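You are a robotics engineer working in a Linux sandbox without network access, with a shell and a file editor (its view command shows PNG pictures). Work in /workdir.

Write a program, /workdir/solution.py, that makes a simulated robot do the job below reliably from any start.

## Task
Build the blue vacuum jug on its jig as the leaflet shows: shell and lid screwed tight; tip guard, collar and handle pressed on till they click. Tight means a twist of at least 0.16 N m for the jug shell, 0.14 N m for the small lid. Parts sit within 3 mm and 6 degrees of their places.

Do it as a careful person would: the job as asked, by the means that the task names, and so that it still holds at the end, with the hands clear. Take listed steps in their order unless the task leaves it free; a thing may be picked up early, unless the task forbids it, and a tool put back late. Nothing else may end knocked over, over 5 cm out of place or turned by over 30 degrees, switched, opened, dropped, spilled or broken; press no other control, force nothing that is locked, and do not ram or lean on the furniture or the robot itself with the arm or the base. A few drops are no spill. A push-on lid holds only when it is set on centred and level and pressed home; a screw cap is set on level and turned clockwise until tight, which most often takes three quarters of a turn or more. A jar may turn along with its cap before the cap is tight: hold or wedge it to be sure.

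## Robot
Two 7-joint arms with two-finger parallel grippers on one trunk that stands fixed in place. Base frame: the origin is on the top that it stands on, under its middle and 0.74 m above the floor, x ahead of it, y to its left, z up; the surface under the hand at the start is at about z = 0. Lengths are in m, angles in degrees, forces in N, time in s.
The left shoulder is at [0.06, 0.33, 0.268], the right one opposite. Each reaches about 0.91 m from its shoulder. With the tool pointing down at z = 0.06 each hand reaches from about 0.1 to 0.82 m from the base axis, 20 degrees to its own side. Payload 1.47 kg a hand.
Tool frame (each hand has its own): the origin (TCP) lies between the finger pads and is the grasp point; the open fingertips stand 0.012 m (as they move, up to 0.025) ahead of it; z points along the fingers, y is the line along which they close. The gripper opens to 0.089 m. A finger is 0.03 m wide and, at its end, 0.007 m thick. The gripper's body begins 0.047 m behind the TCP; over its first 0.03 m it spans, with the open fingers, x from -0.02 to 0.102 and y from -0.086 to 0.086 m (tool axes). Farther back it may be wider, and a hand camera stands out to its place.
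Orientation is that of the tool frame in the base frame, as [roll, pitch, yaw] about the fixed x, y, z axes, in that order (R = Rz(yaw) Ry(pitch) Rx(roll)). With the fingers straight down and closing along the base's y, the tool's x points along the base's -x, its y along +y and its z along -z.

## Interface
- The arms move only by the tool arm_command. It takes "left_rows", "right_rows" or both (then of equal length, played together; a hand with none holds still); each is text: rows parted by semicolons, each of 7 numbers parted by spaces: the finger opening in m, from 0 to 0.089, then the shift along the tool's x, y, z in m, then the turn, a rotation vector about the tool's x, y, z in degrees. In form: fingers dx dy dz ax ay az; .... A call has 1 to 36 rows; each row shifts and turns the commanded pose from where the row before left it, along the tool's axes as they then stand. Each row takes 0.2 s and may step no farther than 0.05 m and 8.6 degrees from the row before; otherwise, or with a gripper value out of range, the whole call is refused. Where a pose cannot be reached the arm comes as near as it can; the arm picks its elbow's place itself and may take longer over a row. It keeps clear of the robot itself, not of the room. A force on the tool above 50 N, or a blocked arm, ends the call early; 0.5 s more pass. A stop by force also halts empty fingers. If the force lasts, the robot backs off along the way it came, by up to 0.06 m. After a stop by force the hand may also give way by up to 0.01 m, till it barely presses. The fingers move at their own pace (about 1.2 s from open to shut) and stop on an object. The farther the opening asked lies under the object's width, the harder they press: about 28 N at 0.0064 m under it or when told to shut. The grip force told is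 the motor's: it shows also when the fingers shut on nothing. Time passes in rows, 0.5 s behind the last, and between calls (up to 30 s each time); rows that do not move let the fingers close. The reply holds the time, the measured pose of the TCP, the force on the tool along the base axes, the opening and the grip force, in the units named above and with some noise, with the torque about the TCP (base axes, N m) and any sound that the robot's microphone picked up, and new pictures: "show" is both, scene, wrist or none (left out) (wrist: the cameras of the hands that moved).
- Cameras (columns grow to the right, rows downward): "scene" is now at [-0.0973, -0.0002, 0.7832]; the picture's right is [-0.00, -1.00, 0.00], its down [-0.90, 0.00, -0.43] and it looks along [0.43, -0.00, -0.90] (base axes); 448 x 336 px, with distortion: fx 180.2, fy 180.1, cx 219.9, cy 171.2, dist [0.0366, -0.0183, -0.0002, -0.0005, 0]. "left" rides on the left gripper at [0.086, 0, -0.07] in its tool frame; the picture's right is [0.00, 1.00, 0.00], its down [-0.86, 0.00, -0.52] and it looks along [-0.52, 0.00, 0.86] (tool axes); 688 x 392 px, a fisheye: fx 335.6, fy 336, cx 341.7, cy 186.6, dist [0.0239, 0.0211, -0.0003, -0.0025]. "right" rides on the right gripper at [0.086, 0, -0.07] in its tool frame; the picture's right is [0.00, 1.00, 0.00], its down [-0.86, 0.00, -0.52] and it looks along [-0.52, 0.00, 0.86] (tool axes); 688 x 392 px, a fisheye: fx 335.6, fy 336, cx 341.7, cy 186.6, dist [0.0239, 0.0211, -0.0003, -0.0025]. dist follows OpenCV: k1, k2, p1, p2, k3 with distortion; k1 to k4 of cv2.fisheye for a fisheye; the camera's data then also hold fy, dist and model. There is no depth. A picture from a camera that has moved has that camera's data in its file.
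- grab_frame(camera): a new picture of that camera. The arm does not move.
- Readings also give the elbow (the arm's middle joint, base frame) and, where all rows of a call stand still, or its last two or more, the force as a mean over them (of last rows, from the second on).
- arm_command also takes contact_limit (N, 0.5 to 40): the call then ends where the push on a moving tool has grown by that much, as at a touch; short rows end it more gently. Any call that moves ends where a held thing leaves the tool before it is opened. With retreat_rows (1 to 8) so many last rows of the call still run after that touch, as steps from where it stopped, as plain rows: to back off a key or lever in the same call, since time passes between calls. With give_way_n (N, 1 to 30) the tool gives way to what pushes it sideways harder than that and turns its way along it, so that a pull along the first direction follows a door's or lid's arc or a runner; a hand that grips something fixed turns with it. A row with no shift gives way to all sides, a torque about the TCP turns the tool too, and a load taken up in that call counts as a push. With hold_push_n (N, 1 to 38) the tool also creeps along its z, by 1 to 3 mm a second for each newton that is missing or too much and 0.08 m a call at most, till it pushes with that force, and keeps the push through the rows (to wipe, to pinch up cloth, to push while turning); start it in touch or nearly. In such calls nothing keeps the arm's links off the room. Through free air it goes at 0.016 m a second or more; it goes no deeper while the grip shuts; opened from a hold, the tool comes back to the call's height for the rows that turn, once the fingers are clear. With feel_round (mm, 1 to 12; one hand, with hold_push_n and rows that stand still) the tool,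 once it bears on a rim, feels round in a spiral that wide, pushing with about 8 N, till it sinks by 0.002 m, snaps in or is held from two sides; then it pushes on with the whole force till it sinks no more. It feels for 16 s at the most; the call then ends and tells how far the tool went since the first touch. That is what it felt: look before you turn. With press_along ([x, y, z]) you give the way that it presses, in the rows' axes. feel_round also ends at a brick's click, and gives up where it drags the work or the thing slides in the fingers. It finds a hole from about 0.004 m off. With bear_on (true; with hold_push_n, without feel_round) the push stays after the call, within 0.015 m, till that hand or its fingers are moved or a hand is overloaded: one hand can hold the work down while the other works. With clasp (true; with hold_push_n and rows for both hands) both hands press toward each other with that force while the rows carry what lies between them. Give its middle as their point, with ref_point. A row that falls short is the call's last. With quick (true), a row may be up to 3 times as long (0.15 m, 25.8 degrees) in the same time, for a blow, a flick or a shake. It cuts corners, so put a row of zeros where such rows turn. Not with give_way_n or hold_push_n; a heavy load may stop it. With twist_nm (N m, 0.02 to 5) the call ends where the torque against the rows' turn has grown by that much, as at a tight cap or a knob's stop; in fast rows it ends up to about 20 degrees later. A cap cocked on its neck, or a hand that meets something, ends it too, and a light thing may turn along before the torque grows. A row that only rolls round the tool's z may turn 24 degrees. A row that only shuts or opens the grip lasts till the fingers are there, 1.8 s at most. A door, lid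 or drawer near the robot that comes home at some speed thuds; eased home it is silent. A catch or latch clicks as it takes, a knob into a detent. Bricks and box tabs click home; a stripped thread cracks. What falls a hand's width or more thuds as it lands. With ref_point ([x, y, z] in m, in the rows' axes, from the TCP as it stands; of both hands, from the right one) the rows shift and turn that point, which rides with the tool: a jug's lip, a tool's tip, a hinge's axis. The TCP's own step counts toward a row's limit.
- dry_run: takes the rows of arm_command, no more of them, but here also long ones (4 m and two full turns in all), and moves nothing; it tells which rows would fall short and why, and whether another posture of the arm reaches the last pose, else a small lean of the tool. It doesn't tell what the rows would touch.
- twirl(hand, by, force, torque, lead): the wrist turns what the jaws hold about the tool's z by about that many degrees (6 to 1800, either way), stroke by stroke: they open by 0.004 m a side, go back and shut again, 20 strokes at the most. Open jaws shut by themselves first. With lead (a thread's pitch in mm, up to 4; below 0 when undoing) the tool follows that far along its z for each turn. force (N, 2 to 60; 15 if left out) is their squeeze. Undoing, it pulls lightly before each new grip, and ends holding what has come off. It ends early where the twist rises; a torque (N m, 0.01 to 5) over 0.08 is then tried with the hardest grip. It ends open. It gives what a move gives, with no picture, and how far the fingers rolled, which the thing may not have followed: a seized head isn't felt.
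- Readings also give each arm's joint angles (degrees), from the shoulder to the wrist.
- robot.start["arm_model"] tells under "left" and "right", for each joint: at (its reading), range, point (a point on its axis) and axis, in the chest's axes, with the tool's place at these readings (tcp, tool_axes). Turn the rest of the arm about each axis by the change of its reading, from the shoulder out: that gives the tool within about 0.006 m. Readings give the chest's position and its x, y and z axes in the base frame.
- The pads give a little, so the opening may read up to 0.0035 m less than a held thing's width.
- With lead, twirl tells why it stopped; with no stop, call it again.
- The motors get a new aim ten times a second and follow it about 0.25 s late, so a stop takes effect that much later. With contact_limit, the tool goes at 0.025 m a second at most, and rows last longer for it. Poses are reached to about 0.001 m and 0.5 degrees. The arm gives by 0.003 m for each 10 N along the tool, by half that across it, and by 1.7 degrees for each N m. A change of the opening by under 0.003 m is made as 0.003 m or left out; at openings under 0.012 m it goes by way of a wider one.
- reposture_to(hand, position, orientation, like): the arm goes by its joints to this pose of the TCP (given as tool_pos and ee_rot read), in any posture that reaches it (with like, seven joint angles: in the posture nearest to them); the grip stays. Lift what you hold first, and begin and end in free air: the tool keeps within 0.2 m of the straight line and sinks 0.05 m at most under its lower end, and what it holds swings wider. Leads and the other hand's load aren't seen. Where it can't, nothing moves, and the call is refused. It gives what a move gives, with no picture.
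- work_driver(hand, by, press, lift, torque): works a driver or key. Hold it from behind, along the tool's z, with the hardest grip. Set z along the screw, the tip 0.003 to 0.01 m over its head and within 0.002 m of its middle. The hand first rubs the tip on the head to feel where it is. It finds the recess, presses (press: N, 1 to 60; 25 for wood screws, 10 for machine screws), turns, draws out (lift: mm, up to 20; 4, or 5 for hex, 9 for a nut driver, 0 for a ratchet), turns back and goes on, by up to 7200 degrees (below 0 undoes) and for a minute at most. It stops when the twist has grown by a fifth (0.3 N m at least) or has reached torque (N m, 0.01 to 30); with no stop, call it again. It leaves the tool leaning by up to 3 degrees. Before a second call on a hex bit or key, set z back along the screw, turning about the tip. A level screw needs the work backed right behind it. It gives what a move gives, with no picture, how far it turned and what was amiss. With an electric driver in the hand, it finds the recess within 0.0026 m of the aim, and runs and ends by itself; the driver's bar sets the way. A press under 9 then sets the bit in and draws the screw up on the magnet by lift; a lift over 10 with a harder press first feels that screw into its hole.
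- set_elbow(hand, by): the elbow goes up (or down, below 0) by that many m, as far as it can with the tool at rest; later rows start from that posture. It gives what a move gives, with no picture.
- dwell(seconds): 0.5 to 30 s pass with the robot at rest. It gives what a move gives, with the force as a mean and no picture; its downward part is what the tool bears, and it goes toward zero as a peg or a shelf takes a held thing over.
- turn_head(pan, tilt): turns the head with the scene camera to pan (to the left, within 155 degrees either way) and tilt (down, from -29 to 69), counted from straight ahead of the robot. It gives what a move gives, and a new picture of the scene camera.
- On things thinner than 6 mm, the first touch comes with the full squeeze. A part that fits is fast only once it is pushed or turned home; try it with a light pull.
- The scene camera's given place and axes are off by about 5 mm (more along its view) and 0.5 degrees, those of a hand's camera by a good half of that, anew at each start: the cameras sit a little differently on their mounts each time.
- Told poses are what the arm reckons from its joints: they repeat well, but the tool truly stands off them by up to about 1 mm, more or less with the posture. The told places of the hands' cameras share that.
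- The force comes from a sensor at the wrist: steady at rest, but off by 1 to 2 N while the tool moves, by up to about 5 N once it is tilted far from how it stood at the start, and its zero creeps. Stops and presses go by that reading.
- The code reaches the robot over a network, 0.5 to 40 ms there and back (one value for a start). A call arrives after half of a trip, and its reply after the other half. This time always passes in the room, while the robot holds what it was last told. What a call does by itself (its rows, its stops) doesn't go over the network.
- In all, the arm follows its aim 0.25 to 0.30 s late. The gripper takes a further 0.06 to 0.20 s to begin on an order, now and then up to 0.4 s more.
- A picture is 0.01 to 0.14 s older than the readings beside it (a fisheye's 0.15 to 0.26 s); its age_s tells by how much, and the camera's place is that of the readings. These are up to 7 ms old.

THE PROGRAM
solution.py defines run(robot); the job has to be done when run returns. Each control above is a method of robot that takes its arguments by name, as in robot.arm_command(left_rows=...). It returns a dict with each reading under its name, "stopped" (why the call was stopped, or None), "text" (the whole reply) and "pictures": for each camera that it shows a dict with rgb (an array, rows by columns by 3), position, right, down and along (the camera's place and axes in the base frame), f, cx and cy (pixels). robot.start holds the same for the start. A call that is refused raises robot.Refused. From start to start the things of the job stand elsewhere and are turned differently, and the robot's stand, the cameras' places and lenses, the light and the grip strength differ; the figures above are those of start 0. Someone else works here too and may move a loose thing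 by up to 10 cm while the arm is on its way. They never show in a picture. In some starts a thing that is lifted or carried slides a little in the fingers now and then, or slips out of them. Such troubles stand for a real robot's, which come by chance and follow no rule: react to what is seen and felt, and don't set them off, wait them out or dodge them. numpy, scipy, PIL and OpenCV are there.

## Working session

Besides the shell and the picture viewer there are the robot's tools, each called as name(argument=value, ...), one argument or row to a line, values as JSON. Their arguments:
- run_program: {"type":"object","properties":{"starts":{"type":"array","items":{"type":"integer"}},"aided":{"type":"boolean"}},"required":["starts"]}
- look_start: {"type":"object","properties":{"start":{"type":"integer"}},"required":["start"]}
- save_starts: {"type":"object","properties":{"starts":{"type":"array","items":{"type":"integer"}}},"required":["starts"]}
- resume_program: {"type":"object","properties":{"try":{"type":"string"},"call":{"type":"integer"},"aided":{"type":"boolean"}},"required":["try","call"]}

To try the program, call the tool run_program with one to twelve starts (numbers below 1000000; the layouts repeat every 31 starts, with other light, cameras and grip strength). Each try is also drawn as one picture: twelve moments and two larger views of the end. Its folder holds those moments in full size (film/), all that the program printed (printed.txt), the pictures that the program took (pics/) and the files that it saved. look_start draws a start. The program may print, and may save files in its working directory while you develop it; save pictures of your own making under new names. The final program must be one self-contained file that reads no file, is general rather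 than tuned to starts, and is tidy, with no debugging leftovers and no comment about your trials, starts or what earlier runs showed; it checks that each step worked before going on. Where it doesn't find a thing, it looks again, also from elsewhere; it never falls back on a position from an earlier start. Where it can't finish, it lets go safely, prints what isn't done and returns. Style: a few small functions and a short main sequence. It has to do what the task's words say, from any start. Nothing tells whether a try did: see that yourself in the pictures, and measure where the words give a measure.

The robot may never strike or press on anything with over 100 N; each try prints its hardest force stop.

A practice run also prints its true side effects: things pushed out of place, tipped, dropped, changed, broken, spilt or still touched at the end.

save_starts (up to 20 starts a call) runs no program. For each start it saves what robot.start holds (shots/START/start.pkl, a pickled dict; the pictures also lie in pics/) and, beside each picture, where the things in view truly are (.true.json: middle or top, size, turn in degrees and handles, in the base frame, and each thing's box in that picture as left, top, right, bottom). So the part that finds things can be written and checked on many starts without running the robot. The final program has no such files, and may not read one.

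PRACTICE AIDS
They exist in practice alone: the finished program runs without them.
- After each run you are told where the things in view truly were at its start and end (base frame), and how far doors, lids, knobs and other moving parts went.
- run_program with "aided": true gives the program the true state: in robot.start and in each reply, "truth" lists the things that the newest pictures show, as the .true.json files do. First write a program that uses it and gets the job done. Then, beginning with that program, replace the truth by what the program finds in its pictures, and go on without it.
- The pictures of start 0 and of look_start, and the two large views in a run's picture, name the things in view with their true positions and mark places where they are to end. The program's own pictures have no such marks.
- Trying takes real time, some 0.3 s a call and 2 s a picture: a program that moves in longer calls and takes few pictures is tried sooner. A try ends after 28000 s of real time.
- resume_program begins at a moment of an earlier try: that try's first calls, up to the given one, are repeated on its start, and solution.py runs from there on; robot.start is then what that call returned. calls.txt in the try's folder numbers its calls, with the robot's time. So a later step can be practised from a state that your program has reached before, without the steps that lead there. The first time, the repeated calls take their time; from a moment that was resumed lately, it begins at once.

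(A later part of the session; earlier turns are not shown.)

```bash
cd /workdir && cat src/4_arms.py
```

```text
# ---------------------------------------------------------------- arms

CAMERA = Pose([0.086, 0, -0.07], turn("y", -31) @ turn("z", 90))
COLUMN = Shape([(0, 0), (68, 0), (80, 35), (80, 100), (62, 135), (62, 320), (0, 320)], rims=[(62, 320)])
PADS = 18
LONGEST_LEG = np.array([50, 50, 50, 50, 30, 30, 70])
BENDING = 0.25 * MM
POSTURES = np.array([[-0.7 * swing, -10, swing, 130, 0, 55, 0] for swing in (0, -30, 30, -60, 60)], float)


def finger_reach(opening):
    """How far the fingertips stand ahead of the TCP; the jaws swing on 55 mm links."""
    return math.sqrt(0.055 ** 2 - (opening / 2 - 0.009) ** 2) - 0.030


def hand_balls(opening):
    """Balls (x, y, z, radius; tool frame) that cover the hand, those of the pads first."""
    tip, half = finger_reach(opening), opening / 2
    balls = [(x, s * (half + r), tip - back, r) for s in (-1, 1) for x in (-0.011, 0, 0.011)
             for back, r in ((0.004, 0.004), (0.016, 0.006), (0.030, 0.007))]
    for s in (-1, 1):
        balls += [(0, s * (half + 0.014), tip - 0.047, 0.014), (0, s * (half + 0.030), tip - 0.070, 0.013)]
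        balls += [(x, s * 0.042, -0.059, 0.013) for x in (-0.015, 0.015)]
        balls += [(0, s * 0.022, z, 0.034) for z in (-0.080, -0.120)]
    balls += [(-0.04, 0, -0.098, 0.026), (0.055, 0, -0.105, 0.015), (0.088, 0, -0.080, 0.024)]
    balls += [(0, 0, z, 0.046) for z in (-0.170, -0.215, -0.255)]
    return np.array(balls)


def hand_shape(opening):
    """The fingers and the hand's body, as far as they stand in the camera's way."""
    tip, half = finger_reach(opening) / MM, opening / 2 / MM
    finger = [(16, half + 0.5, half + 9, tip - 45, tip + 1), (13, half + 4, half + 18, tip - 60, tip - 7),
              (17, max(half - 14, 0), half + 42, -75, tip - 42), (36, 0, 57, -150, -45)]
    return Shape(blocks=[[(-x, x), sorted((s * inner, s * outer)), (back, front)]
                         for x, inner, outer, back, front in finger for s in (-1, 1)])


@dataclass
class Load:
    """A part in the hand, how it is held, its pose in the tool frame, and how far it may swing (radians)."""
    part: Thing
    hold: "Hold"
    pose: Pose
    sighting: Sighting = None
    swing: float = 0.0

    @property
    def balls(self):
        points = np.vstack(self.part.shape.hulls)
        points = self.pose.apply(points[np.linspace(0, len(points) - 1, 60).astype(int)])
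        return np.column_stack([points, 2 * MM + self.swing * norm(points)])


class Chain:
    """Kinematics of one arm, for many postures at a time (joint angles in degrees)."""

    def __init__(self, model, chest):
        self.zero, self.range = np.array(model["at"]), np.array(model["range"])
        self.points = np.array(model["point"] + [model["tcp"]]) + chest
        self.axes = np.array(model["axis"]) / norm(model["axis"])[:, None]
        self.tool = np.array(model["tool_axes"]).T

    def forward(self, q):
        """Tool places and axes, and the joints' places and axes."""
        R, p = np.tile(np.eye(3), (len(q), 1, 1)), np.tile(self.points[0], (len(q), 1))
        places, axes = [], []
        for i, angle in enumerate(np.radians(q - self.zero).T[..., None, None]):
            places.append(p)
            axes.append(R @ self.axes[i])
            cross = np.cross(np.eye(3), self.axes[i])
            R = R @ (np.eye(3) + np.sin(angle) * cross + (1 - np.cos(angle)) * (cross @ cross))
            p = p + R @ (self.points[i + 1] - self.points[i])
        return p, R @ self.tool, np.stack(places, 1), np.stack(axes, 1)

    def solve(self, poses, seeds, steps=25):
        """Postures near the seeds that reach the poses, and which of them do. Joint 3 stays as seeded."""
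        goal_p, goal_R = np.array([g.p for g in poses]), np.array([g.R for g in poses])
        q = np.array(seeds, float)
        for _ in range(steps):
            p, R, places, axes = self.forward(q)
            error = np.hstack([goal_p - p, 0.3 * Rotation.from_matrix(goal_R @ R.transpose(0, 2, 1)).as_rotvec()])
            J = np.concatenate([np.cross(axes, p[:, None] - places), 0.3 * axes], 2)
            J[:, 2] = 0
            step = (J @ np.linalg.solve(J.transpose(0, 2, 1) @ J + 1e-4 * np.eye(6), error[..., None]))[..., 0]
            q += np.degrees(step) * np.minimum(1, 0.6 / (abs(step).max(1, keepdims=True) + 1e-9))
            q[:, ::2] = wrap(q[:, ::2])
        return q, (norm(error) < 0.5 * MM) & (self.slack(q) > 1)

    def slack(self, q):
        return np.minimum(q - self.range[:, 0], self.range[:, 1] - q).min(1)

    def balls(self, q, hand):
        """Centres of balls that cover hand, wrist, forearm, elbow and upper arm, and their radii."""
        p, R, places, axes = self.forward(q)
        shoulder, elbow, wrist = places[:, 1], places[:, 3], places[:, 4]
        along = np.sign(((elbow - wrist) * axes[:, 4]).sum(1, keepdims=True)) * axes[:, 4]
        links = [wrist + k * along for k in (0, 0.08, 0.16, 0.24)]
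        links += [elbow + k * axes[:, 3] for k in (-0.07, 0, 0.07)]
        links += [shoulder + k * (places[:, 2] - shoulder) for k in (0.65, 0.35)]
        centres = np.concatenate([p[:, None] + hand[:, :3] @ R.transpose(0, 2, 1), np.stack(links, 1)], 1)
        return centres, np.append(hand[:, 3], [0.062] * len(links))


class Arm:
    """One arm: its readings, its camera, straight moves of the tool and planned moves by the joints."""

    def __init__(self, cell, side):
        self.cell, self.side = cell, side
        self.chain = Chain(cell.robot.start["arm_model"][side], cell.robot.start["chest position"])
        self.shoulder = self.chain.points[0]
        self.outward = 1 if side == "left" else -1
        self.opening = OPEN
        self.aimed = self.pose
        self.mount = Pose()
        self.load = None
        self.refused = np.full((1, 7), 999.0)

    def reading(self, name):
        return self.cell.readings[f"{self.side}_{name}"]

    @property
    def pose(self):
        return Pose(self.reading("tool_pos"), turn("xyz", self.reading("ee_rot")))

    @property
    def joints(self):
        return np.array(self.reading("joint angles"))

    @property
    def wound(self):
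        """How far the wrist is turned clockwise from the middle of its range."""
        return -self.outward * self.joints[6]

    @property
    def width(self):
        return self.reading("grip_width")

    @property
    def force(self):
        return np.array(self.reading("force"))

    @property
    def load_pose(self):
        return self.pose @ self.load.pose

    def follow(self, poses, **options):
        """Lead the tool through the poses, one row for each. Rows count from the commanded pose, `aimed`."""
        steps = [a.inverse() @ b for a, b in zip([self.aimed, *poses], poses)]
        rows = [(self.opening, *step.p, *Rotation.from_matrix(step.R).as_rotvec(degrees=True)) for step in steps]
        text = "; ".join(" ".join(f"{value:.6f}" for value in row) for row in rows)
        reply = self.cell.call("arm_command", **{f"{self.side}_rows": text}, **options)
        way, self.aimed = poses[-1].p - self.aimed.p, poses[-1]
        if "on the row's line" in reply["text"]:
            self.aimed = self.aimed.shifted(way * (way @ (self.pose.p - self.aimed.p)) / max(way @ way, 1e-12))
        elif "hold_push_n" in options and not reply["stopped"]:
            self.aimed = Pose(self.pose.p, self.aimed.R)
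        elif reply["stopped"] or norm(self.pose.p - self.aimed.p) > 0.005 + MM * norm(self.force):
            self.aimed = self.pose
            why = reply["stopped"] or "it fell short"
            if "twist_nm" not in options or "left the tool" in why or "its limit" in why:
                self.halt(why)
        return reply

    def halt(self, why):
        """The arm runs on a little after a stop, and further rows count from where it comes to rest."""
        self.cell.call("dwell", seconds=0.5)
        self.aimed = self.pose
        raise Trouble(f"the {self.side} hand did not get there ({why})")

    def wait(self, rows=1, **options):
        return self.follow([self.aimed] * rows, **options)

    def fingers(self, opening):
        self.opening = float(np.clip(opening, 0, OPEN))
        self.wait(2)

    def move(self, goal, step=0.02, **options):
        """Move the tool along a straight line; tells whether a touch ended the move."""
        now = self.aimed
        by = np.append(goal.p - now.p, Rotation.from_matrix(goal.R @ now.R.T).as_rotvec(degrees=True))
        count = int(np.clip(math.ceil(max(norm(by[:3]) / step, norm(by[3:]) / 6)), 1, 36))
        return bool(self.follow([nudged(now, by * (k + 1) / count) for k in range(count)], **options)["stopped"])

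    def rise(self, height, step=0.02, **options):
        return self.move(self.aimed.shifted(height * UP), step, **options)

    def ease(self):
        """Take back a push that was held through a call."""
        self.wait(8, hold_push_n=1, give_way_n=1)

    def press(self, force, done):
        """Bear down step by step, up to that force or till `done(how far the tool has sunk)`, then ease off.
        The arm bends outward under the push, so its aim is led inward against that."""
        start, slack = self.pose.p, self.force
        inward = (self.shoulder - start) * [1, 1, 0] / norm((self.shoulder - start)[:2])
        while (self.force - slack)[2] < force and not done(start[2] - self.pose.p[2]):
            aside = (start - self.pose.p + BENDING * (self.force - slack)) * [0.7, 0.7, 0]
            depth = np.clip((force - (self.force - slack)[2]) * BENDING, MM, 2 * MM)
            self.move(self.aimed.shifted(aside + depth * (0.4 * inward - UP)))
        self.move(Pose([*start[:2], self.pose.p[2] + 0.5 * MM], self.aimed.R), step=0.003)

    def twist(self, about, degrees, rate=6, **options):
        """Turn the tool clockwise about the vertical through a point; tells whether a torque ended the turn."""
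        count = math.ceil(abs(degrees) / rate)
        poses = [self.aimed.spun(-degrees * (k + 1) / count, about) for k in range(count)]
        return bool(self.follow(poses, **options)["stopped"])

    def settle(self, goal, point=(0, 0, 0)):
        """Move to the goal, and correct what the arm's sag and coarse steps leave over at a point of the tool frame."""
        self.move(goal)
        miss = goal.apply(point) - self.pose.apply(point)
        if abs(miss).max() > 0.65 * MM:
            self.move(goal.shifted(miss.round(3) * (abs(miss) > 0.65 * MM)))

    def grasp(self, load, pose):
        """Shut the fingers on a part that lies at `pose`; they centre it between them."""
        self.fingers(load.hold.width - load.hold.squeeze)
        beside = self.pose.inverse().apply((pose @ load.pose.inverse()).p) * [1, 0, 1]
        self.load = Load(load.part, load.hold, load.pose.shifted(beside))
        self.check_grip()

    def holds(self):
        """Whether the fingers stand and press as they should on the part that they took."""
        if not self.load:
            return False
        if self.reading("gripper_force") < 1:
            self.wait(3)
        hold = self.load.hold
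        return -min(0.0035, 0.8 * hold.squeeze) < self.width - hold.width < 0.003 and self.reading("gripper_force") > 1

    def check_grip(self):
        if not self.holds():
            raise Trouble(f"the fingers stand at {self.width / MM:.1f} mm, not at {self.load.hold.width / MM:.1f}")

    def release(self):
        opening, self.load = self.load.hold.width + 0.009, None
        self.fingers(opening)

    def withdraw(self):
        """Draw the hand back along its fingers, or upward where there is no room behind it."""
        goals = [self.aimed.backed(back).shifted(up * UP) for back, up in ((0.057, 0), (0.04, 0.04), (0, 0.057))]
        q, good = self.chain.solve(goals, [self.joints] * 3)
        goal = goals[np.argmax(np.minimum(self.room(q, self.cell.solids([self.cell.in_work])), 0.002) + good)]
        self.move(self.aimed.shifted(0.2 * (goal.p - self.aimed.p)), step=0.004)
        self.move(goal)

    def look(self, blinds=()):
        picture = self.wait(show="wrist")["pictures"][self.side]
        return View(picture, self.mount, [hand_shape(self.width).at(self.pose), *blinds])

    def room(self, q, solids, opening=None, load=None):
        """For each posture, the least gap to the solids, the bench and the robot itself."""
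        hand = hand_balls(self.width if opening is None else opening)
        bare = len(hand)
        hand = np.vstack([hand, (load or self.load).balls]) if load or self.load else hand
        centres, radii = self.chain.balls(q, hand)
        gaps = np.min([solid(centres) for solid in solids], 0) - radii
        above = (centres[..., 2] - radii)[:, :bare]
        above[:, :PADS] += np.where(above[:, :PADS] > -2 * MM, 1, 0)
        column = COLUMN.distance(centres[:, :len(hand) + 2] - self.shoulder * [1, 1, 0]) - radii[:len(hand) + 2]
        other = self.cell.other(self)
        others, other_radii = other.chain.balls(other.joints[None], hand_balls(OPEN)[PADS:])
        between = (norm(centres[:, PADS:, None] - others[0]) - radii[PADS:, None] - other_radii).min((1, 2))
        beside = (cylinder(Pose(other.shoulder), 0.085, -0.3, 0.05)(centres) - radii).min(1)
        return np.min([gaps.min(1), above.min(1), column.min(1), between - 0.03, beside - 0.01], 0)

    def allowed(self, q):
        """Which postures are neither folded far back nor like one that the robot has refused."""
        return (q[:, 1] > -60) & (abs(q[:, None, :6] - self.refused[:, :6]).max(2).min(1) > 5)

    def options(self, ways, solids, opening=None, load=None):
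        """Rank the postures in which the arm can go each way (a list of tool poses) without a touch.

        Returns (cost, index of the way, posture at its first pose), the cheapest first."""
        index = np.repeat(np.arange(len(ways)), len(POSTURES))
        wrists = np.array([way[0].p - 0.25 * way[0].R[:, 2] for way in ways])[index] - self.shoulder
        q = np.tile(POSTURES, (len(ways), 1))
        q[:, 0] -= self.outward * np.degrees(np.arctan2(wrists[:, 1], wrists[:, 0]))
        cost, first = abs(q[:, 2]) / 60, None
        for k in range(len(ways[0])):
            before = q
            q, good = self.chain.solve([ways[i][k] for i in index], q, steps=12 if k else 35)
            gap = self.room(q, solids, opening, load)
            good &= (gap > 0.002) & self.allowed(q) & ((k == 0) | (abs(q - before).max(1) < 70))
            cost = cost + (np.maximum(0, 1 - gap / 0.025) ** 2 * 8 + np.maximum(0, 1 - self.chain.slack(q) / 25) * 2
                           + np.maximum(0, 1 - q[:, 3] / 60) * 4 + np.maximum(0, -45 - q[:, 1]) / 5 + abs(q[:, 6]) / 200)
            first = (first if k else q)[good]
            q, cost, index = q[good], cost[good], index[good]
            if not len(q):
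                return []
        return [(cost[i], index[i], first[i]) for i in np.argsort(cost)]

    def route(self, goal, solids):
        """The postures, from the present one on, of a clear way to the posture `goal`; empty if there is none."""
        ends, solids = np.array([self.joints, goal]), [*solids, lambda points: points[..., 2]]
        shifts = [(x, y, z) for z in (0.05, 0.12, 0.22)
                  for x, y in ((0, 0), (0.07, 0), (-0.07, 0), (0, 0.07), (0, -0.07))]
        poses = [Pose(p + by, R) for p, R in zip(*self.chain.forward(ends)[:2]) for by in shifts]
        vias, good = self.chain.solve(poses, np.repeat(ends, len(shifts), 0), steps=15)
        rests = [[pan, lift - 25, 0, 115 - lift, 0, 65 + 2 * lift, ends[:, 6].mean()]
                 for pan in (0, 30, 60) for lift in (-5, 10)]
        nodes = np.vstack([ends, vias[good], rests])
        load = self.load and replace(self.load, swing=0.2)
        gaps = self.room(nodes, solids, load=load)
        usable = (gaps > 0.015) & self.allowed(nodes) | (np.arange(len(nodes)) < 2)
        nodes, gaps = nodes[usable], np.minimum(0.02, gaps[usable] - 0.003)
        lengths = norm((nodes[:, None] - nodes) * [1, 1, 1, 1, 0.4, 0.6, 0.2]) + 25
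        clear = set()
        while True:
            total, before = dijkstra(lengths, indices=0, return_predecessors=True)
            if total[1] > 1e4:
                return []
            path = [1]
            while path[0]:
                path.insert(0, before[path[0]])
            for a, b in set(zip(path, path[1:])) - clear:
                t = np.linspace(0, 1, 5 + int(abs(nodes[a] - nodes[b]).max() / 2))
                along = np.clip(np.minimum(t, 1 - t) * lengths[a, b] / 60 - 0.3, 0, 1)
                wanted = along * 0.02 + (1 - along) * np.where(t < 0.5, gaps[a], gaps[b])
                if (self.room(nodes[a] + np.outer(t, nodes[b] - nodes[a]), solids, load=load) >= wanted).all():
                    clear.add((a, b))
                else:
                    lengths[a, b] = 1e5
            if clear.issuperset(zip(path, path[1:])):
                return list(nodes[path])

    def travel(self, goal, solids):
        """Go by the joints to the posture `goal`, in legs too short to stray far; tells whether it got there."""
        path = self.route(goal, solids)
        legs = [np.linspace(a, b, 2 + int(abs((b - a) / LONGEST_LEG).max()))[1:] for a, b in zip(path, path[1:])]
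        for q in itertools.chain(*legs):
            pose = Pose(*(part[0] for part in self.chain.forward(q[None])[:2]))
            try:
                reply = self.cell.call("reposture_to", hand=self.side, position=pose.p.tolist(), like=q.tolist(),
                                       orientation=Rotation.from_matrix(pose.R).as_euler("xyz", degrees=True).tolist())
            except self.cell.robot.Refused:
                self.refused = np.vstack([self.refused, q])
                return False
            self.aimed = pose
            if reply["stopped"]:
                self.halt(reply["stopped"])
        return bool(path)

    def go(self, ways, skip=()):
        """Go to the first pose of the best of the ways that can be reached; returns that way, or None."""
        for _, index, q in self.options(ways, self.cell.solids(skip))[:8]:
            if self.travel(q, self.cell.solids()):
                return ways[index]
        return None
```

```bash
cd /workdir && cat src/5_cell.py src/6_steps.py
```

```text
# ---------------------------------------------------------------- the work cell

SEARCH_ORDER = [JIG, LEAFLET, SHELL, GASKET, RING, STRAINER, LID, COLLAR, CAP, CUSHION, GUARD, STAND, LINER, CUP]
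OVERVIEWS = [(0.30, 0.10), (0.30, -0.10), (0.30, 0.38), (0.30, -0.34), (0.47, 0.36), (0.17, 0.12), (0.47, -0.34),
             (0.36, 0.50), (0.17, -0.14), (0.42, 0.0), (0.55, 0.44), (0.55, -0.44), (0.20, 0.48), (0.20, -0.48)]
HEAD_POLE = cylinder(Pose([-0.01, 0, 0]), 0.06, 0, 0.9)
HALF_BENCH = 0.63


class Cell:
    """The robot with its latest readings, and where the things on its bench are known to be."""

    def __init__(self, robot):
        self.robot, self.readings = robot, dict(robot.start)
        self.arms = [Arm(self, "left"), Arm(self, "right")]
        self.where, self.last = {}, {}
        self.missing = set(SEARCH_ORDER)
        self.built, self.in_work = [], None
        self.heard = ""
        centres, radii = self.arms[0].chain.balls(self.arms[0].joints[None], hand_balls(OPEN))
        self.wall = max(HALF_BENCH - 0.1, (centres[..., 1] + radii).max() + 0.01)

    def call(self, name, **arguments):
        reply = getattr(self.robot, name)(**arguments)
        self.readings.update(reply)
        self.heard += "".join(line for line in reply["text"].splitlines() if line.startswith("heard"))
        return reply

    def pick_out(self, thing):
        """The thing is no longer known to be where it was."""
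        if thing in self.where:
            self.last[thing] = self.where.pop(thing)
        return self.last.get(thing)

    def other(self, arm):
        return self.arms[arm is self.arms[0]]

    def solids(self, skip=(), where=None):
        """What an arm has to keep clear of. While things are missing, that is all the space they could fill."""
        solids = [thing.solid(pose) for thing, pose in (where or self.where).items() if thing not in skip]
        wall = self.where[JIG].p[1] + HALF_BENCH if JIG in self.where else self.wall
        solids += [HEAD_POLE, lambda points: wall - points[..., 1]]
        if self.missing:
            height = (LEAFLET if LEAFLET in self.missing else SHELL).shape.height + 0.01
            solids.append(lambda points: points[..., 2] - height)
        return solids

    def blinds(self, but):
        return [thing.solid(pose) for thing, pose in self.where.items() if thing is not but]

    def park(self, arm):
        rests = [Pose([x, y * arm.outward, 0.36], tool_down(0)) for x, y in ((0.33, 0.36), (0.38, 0.30))]
        if not any(norm(arm.pose.p - rest.p) < 0.01 or arm.go([[rest]]) for rest in rests):
            raise Trouble(f"the {arm.side} arm finds no way to its rest")

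    def overview(self, spot, views):
        """Add a picture from above that spot to the views, if a hand gets there."""
        arm = self.arms[bool(spot[1] < 0)]
        self.park(self.other(arm))
        for lean in (-31, -15, -45):
            tools = [tool_down(yaw, lean) for yaw in (0, 180)]
            if arm.go([[Pose([*spot, 0] - R @ CAMERA.apply(0.45 * UP), R)] for R in tools]):
                views.append(arm.look())
                for thing in self.where:
                    self.mark(thing, views[-1:])
                return

    def search(self, things, least=2):
        """Look from above one spot after another, the nearest to their last places first, till the things are found."""
        things = [STAND if thing is HANDLE else thing for thing in things]
        for thing in things + [HANDLE] * (STAND in things):
            self.pick_out(thing)
        self.missing |= set(things)
        last, views = self.last.get(things[0]), []
        for spot in sorted(OVERVIEWS, key=lambda spot: norm(last.p[:2] - spot) if len(things) == 1 else 0):
            self.overview(spot, views)
            if len(views) >= least and self.identify(things, views):
                break
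        for arm in self.arms:
            self.park(arm)
        if self.missing & set(things):
            raise Trouble("not found: " + ", ".join(thing.name for thing in things if thing in self.missing))

    def mark(self, thing, views):
        for view in views:
            if thing is LEAFLET:
                view.blinds.append(thing.solid(self.where[thing]))
            elif thing is not CUP:
                view.claim(thing.shape, self.where[thing])

    def hints(self, thing):
        """Places worth a look for a thing that others may hide: the cup under the liner, the leaflet behind the jig."""
        if thing is CUP and LINER in self.where:
            return [Pose(self.where[LINER].p * [1, 1, 0])]
        if thing is LEAFLET and JIG in self.where:
            return [Pose(self.where[JIG].p + [0.19, aside, 0]) for aside in (-0.08, 0, 0.08)]
        return []

    def identify(self, things, views):
        """Enter those of the missing things that the views show; tells whether that was all of them."""
        for thing in [thing for thing in SEARCH_ORDER if thing in things and thing in self.missing]:
            hints = self.hints(thing)
            pose = find(thing, views, hints)
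            if pose and min(norm((thing.middle(pose) - view.pose.p)[:2]) for view in views) > 0.2:
                self.overview(thing.middle(pose)[:2], views)
                pose = find(thing, views, hints)
            if pose:
                self.where[thing] = pose
                self.missing.remove(thing)
                self.mark(thing, views)
            if pose and thing is STAND:
                self.where[HANDLE] = pose.shifted(-3.8 * MM * pose.R[:, 0])
        return self.missing.isdisjoint(things)

    def look_around(self, point, distance):
        """Pictures of a place from up to four sides."""
        views, arms = [], sorted(self.arms, key=lambda arm: norm(arm.shoulder - point))
        for yaw in heading(point - arms[0].shoulder) + np.array([-135, -45, 45, 135]):
            tools = [tool_down(yaw + aside, lean) for lean in (0, -15) for aside in (0, -20, 20)]
            for arm, away in itertools.product(arms, distance + np.array([0, 0.05, 0.12])):
                self.park(self.other(arm))
                if arm.go([[Pose(point - R @ CAMERA.apply(away * UP), R)] for R in tools]):
                    views.append(arm.look())
                    break
        return views

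    def study_jig(self, arm, stations):
        """Pictures of the jig from the stations, each given as a heading and a height of the tool."""
        self.park(self.other(arm))
        jig, views = self.where[JIG], []
        for yaw, height in stations:
            yaw += heading(jig.p - arm.shoulder)
            for up in (0, 0.03, 0.08):
                if arm.go([[Pose(jig.p + (height + up) * UP, tool_down(yaw + d))] for d in (0, -20, 20)]):
                    views.append(arm.look(self.blinds(JIG)))
                    break
        return views

    def get_ready(self):
        """Find all things, and find out how each hand's camera sits on its mount."""
        for arm in self.arms:
            arm.rise(0.38 - arm.pose.p[2])
        self.search([LEAFLET, JIG])
        views = {arm: self.study_jig(arm, [(-45, 0.2), (135, 0.2)]) for arm in self.arms}
        for arm in self.arms:
            arm.mount, self.where[JIG] = calibrate(views[arm], self.where[JIG])
        self.search([thing for thing in SEARCH_ORDER if thing is not JIG], least=4)
        for arm in self.arms:
            views[arm] += self.study_jig(arm, [(90, 0.075), (-90, 0.075)])
            arm.mount, self.where[JIG] = calibrate(views[arm], self.where[JIG])
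        self.park(self.arms[1])


# ---------------------------------------------------------------- the leaflet's steps

TIGHT = 0.32


@dataclass(eq=False)
class Hold:
    """A way to grip a part, in its own frame: the fingertips go down to `tips`, where it is `width` wide."""
    tips: float
    width: float
    squeeze: float = 0.007
    along: float = 0.0
    aside: float = 0.0
    yaws: tuple = range(0, 360, 10)
    leans: tuple = (0, 20, -20, 35, -35, -50)

    @property
    def opening(self):
        return min(OPEN, self.width + 0.013)

    def tool(self, yaw, lean, aside=0.0):
        """The tool's pose on the part. A leaning pad holds it near its lowest corner."""
        R = tool_down(yaw, lean)
        corner = 0.015 * np.sign(lean) * R[:, 0]
        beyond = (corner + 0.012 * R[:, 2]) * [1, 1, 0] * (0.6 if abs(lean) < 40 else 1)
        place = [self.along, 0, self.tips] + aside * R[:, 1] + beyond
        return Pose(place - corner - finger_reach(self.width) * R[:, 2], R)

    def loads(self, part, leans):
        hand = hand_balls(self.width)[PADS:]
        tools = [self.tool(*way) for way in itertools.product(self.yaws, leans, {self.aside, -self.aside})]
        return [Load(part, self, tool.inverse()) for tool in tools
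                if (part.shape.distance(tool.apply(hand[:, :3])) > hand[:, 3]).all()]


def lower(arm, pose, depth):
    """Lower the load gently, to `depth` under that pose at most; returns how far above the pose it came to bear."""
    height = math.inf
    while 0.003 < arm.load_pose.p[2] - pose.p[2] < height - 0.001 or height == math.inf:
        height = arm.load_pose.p[2] - pose.p[2]
        arm.rise(-height - depth, step=0.003, contact_limit=4)
    arm.check_grip()
    return arm.load_pose.p[2] - pose.p[2]


def lower_in(arm, pose, depth):
    """Lower the load to that pose; where it bears too high, lift it and try again a little aside."""
    above, heights = arm.aimed, []
    for aside in sorted(square(0.002, MM), key=norm)[:21]:
        if heights:
            arm.rise(above.p[2] - arm.aimed.p[2])
            arm.move(above.shifted(aside))
        heights.append(lower(arm, pose, depth))
        if heights[-1] < max(0.0045, max(heights) - 0.005):
            return heights[-1]
    raise Trouble(f"it stays {min(heights) / MM:.0f} mm too high")


def set_on(arm, step, seat):
    lower_in(arm, seat.shifted((step.touch - step.home) * UP), step.touch - step.home + MM)


def stir_on(arm, step, seat):
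    """A ring swings between the pads where it catches, so it is led down over the rim in small circles."""
    lower(arm, seat.shifted((step.touch - step.home) * UP), 0)
    centre, rounds = arm.aimed, np.tile(circle(1.5 * MM, 0, 6), (6, 1))[:35]
    arm.follow([centre.shifted(aside - 0.2 * MM * k * UP) for k, aside in enumerate([*rounds, np.zeros(3)])])
    lower(arm, seat, MM)


def drop_onto_hexagon(arm, step, seat):
    """Turn the cap under a light push till its socket takes the jig's hexagon."""
    for _ in range(2):
        if arm.load_pose.p[2] > step.home + 2.5 * MM:
            arm.twist(seat.p, 66, rate=3, hold_push_n=5, twist_nm=0.12)
            arm.ease()
    if arm.load_pose.p[2] > step.home + 2.5 * MM:
        raise Trouble("it does not drop onto the hexagon")


def clicks(arm, sink):
    """Push harder and harder till there is a click, or till the hand has sunk that far without one."""
    try:
        arm.press(43, lambda sunk: "snap" in arm.cell.heard or sunk > sink)
    except Trouble:
        if "snap" not in arm.cell.heard:  # the jolt of a click may trip the force stop
            raise
    return "snap" in arm.cell.heard


def touch_top(arm, step, seat):
    """Let go of the part and set the fingertips on its top."""
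    opening, along = step.pushed_by
    top = Pose(seat.apply([along, 0, step.part.shape.height + finger_reach(opening)]), tool_down(arm.pose.yaw))
    arm.release()
    arm.rise(top.p[2] + 0.016 - arm.pose.p[2], step=0.006)
    arm.fingers(opening)
    arm.settle(top.shifted(0.014 * UP))
    arm.rise(-0.015, step=0.004, contact_limit=4)
    return top


def press_top(arm, step, seat):
    touch_top(arm, step, seat)
    if not clicks(arm, 0.005):
        raise Trouble("it does not click")


def press(arm, step, seat):
    """Push the part home in the grip. Where it slides in the fingers instead, push on its top."""
    if not clicks(arm, 0.003):
        press_top(arm, step, seat)


def tamp(arm, step, seat):
    """A soft ring slides in the light grip where it drags, so it is pushed down from above."""
    touch_top(arm, step, seat)
    arm.press(10, lambda sunk: sunk > 0.012)


def screw(arm, step, seat):
    """Turn it clockwise by half turns till it is tight."""
    for _ in range(7):
        slack = arm.reading("moment")[2]
        stiff = arm.twist(seat.p, np.clip(110 - arm.wound, 12, 180), hold_push_n=5, twist_nm=0.1)
        while stiff and abs(arm.reading("moment")[2] - slack) < TIGHT and arm.wound < 150:
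            arm.twist(seat.p, 2, hold_push_n=5)
        if abs(arm.reading("moment")[2] - slack) >= TIGHT:
            if arm.load_pose.p[2] > step.home + 2 * MM:
                raise Trouble("it is stiff before it is down")
            arm.ease()
            return
        arm.ease()
        regrip(arm, step, seat)
    raise Trouble("it does not get tight")


def regrip(arm, step, seat):
    """Let go, turn the hand back by half a turn above the part, and grip it again."""
    pose = Pose([*seat.p[:2], arm.load_pose.p[2]], turn("z", arm.load_pose.yaw))
    load = Load(step.part, step.hold, step.hold.tool(arm.pose.yaw + 180 - pose.yaw, 0).inverse())
    arm.release()
    arm.rise(0.024)
    arm.twist(arm.aimed.p, -180, rate=15)
    arm.settle(pose @ load.pose.inverse())
    arm.grasp(load, pose)


@dataclass(eq=False)
class Step:
    """How a part goes on. Its underside is clear of the jug above `clear`, first bears on it at `touch` and ends at
    `home`. It is lined up with `base`, held with one of the `leans` and brought home by the `actions`. `spare` is
    a second hold, good only for moving it about the bench. `pushed_by` is the opening of the fingers that push on its
    top, and where along it they do."""
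    part: Thing
    hold: Hold
    clear: float
    touch: float
    home: float
    base: Thing
    actions: tuple = (set_on,)
    leans: tuple = (0,)
    beside: float = 0.0
    headings: tuple = range(0, 360, 30)
    spare: Hold = None
    pushed_by: tuple = (0.0, 0.0)

    def seats(self, jig):
        return [jig @ Pose([0, self.beside, self.home], turn("z", yaw)) for yaw in self.headings]


COARSE = range(0, 360, 20)
BESIDE_LUGS = (-40, -20, 0, 20, 40, 140, 160, 180, 200, 220)
NECK_LEANS = (0, 20, -20, 45, -45, 70, -70, 90, -90)
STEPS = [
    Step(CAP, Hold(0.0125, 0.0796), 0.018, 0.017, 0.012, JIG, (set_on, drop_onto_hexagon)),
    Step(GUARD, Hold(0.004, 0.0148), 0.032, 0.023, 0.0225, CAP, (set_on, press)),
    Step(CUSHION, Hold(0.003, 0.0348, squeeze=0.0018), 0.034, 0.0345, 0.022, CAP, (stir_on, tamp),
         pushed_by=(0.019, 0)),
    Step(LINER, Hold(0.122, 0.038, yaws=COARSE, leans=NECK_LEANS), 0.034, 0.026, 0.026, CAP, leans=NECK_LEANS,
         spare=Hold(0.040, 0.0696, leans=(90, -90, 75, -75))),
    Step(GASKET, Hold(0.005, 0.008, squeeze=0.005, aside=0.0175, leans=(20, -20, 35, -35)), 0.162, 0.154, 0.1535,
         LINER, leans=(20, -20)),
    Step(SHELL, Hold(0.124, 0.0508, yaws=COARSE, leans=NECK_LEANS), 0.165, 0.029, 0.024, JIG, (set_on, screw),
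         spare=Hold(0.082, 0.083, leans=(90, -90))),
    Step(RING, Hold(0, 0.0608), 0.165, 0.163, 0.144, SHELL, (stir_on,)),
    Step(COLLAR, Hold(0.018, 0.058, yaws=BESIDE_LUGS), 0.165, 0.150, 0.149, SHELL, (set_on, press), headings=[-90],
         pushed_by=(0.046, 0)),
    Step(HANDLE, Hold(0.1055, 0.0149, along=0.010, yaws=(0, 180), leans=(0,)), 0.081, 0.068, 0.068, COLLAR,
         (set_on, press_top), beside=0.0572, headings=[-90], pushed_by=(0, 0.009)),
    Step(STRAINER, Hold(0.037, 0.041), 0.185, 0.1465, 0.129, COLLAR),
    Step(LID, Hold(0.017, 0.059, yaws=BESIDE_LUGS), 0.185, 0.1763, 0.1723, COLLAR, (set_on, screw), headings=[-90]),
]
STEP_OF = {step.part: step for step in STEPS}


# ---------------------------------------------------------------- planning

def taking(tool):
    return [tool.backed(0.06), tool, tool.shifted(0.06 * UP)]


def seating(cell, step, load):
    """Ways to bring the load onto the jug: from above, to the first touch, and on through a first turn."""
    ways = []
    for seat in step.seats(cell.where[JIG]):
        above, down = (seat.shifted((z - step.home) * UP) @ load.pose.inverse() for z in (step.clear + 0.04, step.touch))
        ways.append([above, down] + [down.spun(-a, seat.p) for a in (25, 50, 75) if step.part in (CAP, SHELL, LID)])
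    return ways


def putting(spots, load):
    """Ways to set the load down on one of the spots, turned any way."""
    return [taking(spot.spun(yaw, load.part.middle(spot)) @ load.pose.inverse())[::-1]
            for spot in spots for yaw in range(0, 360, 360 if load.part is HANDLE else 30)]


def plans(cell, loads, onward, skip=(), where=None, count=5):
    """(arm, load, posture) for the best ways to take a part such that one of the ways `onward(load)` is open."""
    part, hold = loads[0].part, loads[0].hold
    tools = [(where or cell.where)[part] @ load.pose.inverse() for load in loads]
    loads, ways = [load for load, tool in zip(loads, tools) if tool.tilt > 115], [taking(t) for t in tools if t.tilt > 115]
    near = cell.solids([part, STAND] if part is HANDLE else [part], where)
    picks = [(cost, arm, index, q) for arm in cell.arms if ways for cost, index, q in arm.options(ways, near, hold.opening)]
    found, tried = [], set()
    for cost, arm, index, q in sorted(picks, key=lambda pick: pick[0]):
        if (arm, index) in tried or len(found) == count or len(tried) == 40:
            continue
        tried.add((arm, index))
        rest = arm.options(onward(loads[index]), cell.solids([part, *skip], where), hold.opening, loads[index])
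        if rest and arm.route(q, cell.solids((), where)):
            found.append((cost + rest[0][0] - loads[index].pose.tilt / 30, arm, loads[index], q))
    return [plan[1:] for plan in sorted(found, key=lambda plan: plan[0])]


def seat_plans(cell, step, count=5, lying_at=None):
    """Plans to take the part straight to the jug, for when all steps before it are done."""
    before = {earlier.part: earlier.seats(cell.where[JIG])[0] for earlier in STEPS[:STEPS.index(step)]}
    where = {**cell.where, **before, step.part: lying_at or cell.where[step.part]}
    return plans(cell, step.hold.loads(step.part, step.leans), lambda load: seating(cell, step, load), [JIG, *before],
                 where, count)


def free_places(cell, part):
    """Places on the bench, first those where the hand has the most room."""
    places = bench_grid([(0.16, 0.5), (-0.5, 0.55)], 0, 0.02).reshape(-1, 3)
    solids = cell.solids([part]) + [cylinder(cell.where[JIG], 0.09, 0, 0.2)]
    solids += [cylinder(Pose(arm.shoulder), 0.11, -0.3, 0) for arm in cell.arms]
    room = np.min([solid(places) for solid in solids], 0)
    scores = np.minimum(room, 0.14) - 0.08 * norm(places - cell.where[JIG].p)
    scores[room < part.shape.radius + 0.02] = -1
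    while scores.max() > -1:
        place = places[scores.argmax()]
        scores[norm(places - place) < 0.10] = -1
        yield place


def goals(cell, step, upright):
    """Poses in which to set a part down, upright or lying. The liner stands safely in its cup alone."""
    part = step.part
    if upright and part is LINER:
        return [cell.where[CUP].shifted(4.5 * MM * UP)]
    if part is HANDLE:
        return [cell.last[HANDLE]] if HANDLE in cell.last else []
    rest = Pose() if upright else part.tumbled[0][0]
    spots = (Pose(place - part.middle(rest) * [1, 1, 0]) @ rest for place in free_places(cell, part))
    return list(itertools.islice((spot for spot in spots if not upright or seat_plans(cell, step, 1, spot)), 5))


def restage_plans(cell, step):
    """Plans to move a part to a better place, upright if that can be done, else lying, and the poses to aim for."""
    lies = cell.where[step.part].tilt > 45
    for hold, upright in [(step.hold, True), (step.hold, False), (step.spare, False)][:3 if lies else 1]:
        spots = goals(cell, step, upright)
        found = spots and hold and plans(cell, hold.loads(step.part, hold.leans), lambda load: putting(spots, load),
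                                         [CUP] * (upright and step.part is LINER))
        if found:
            return found, spots
    return [], []
```

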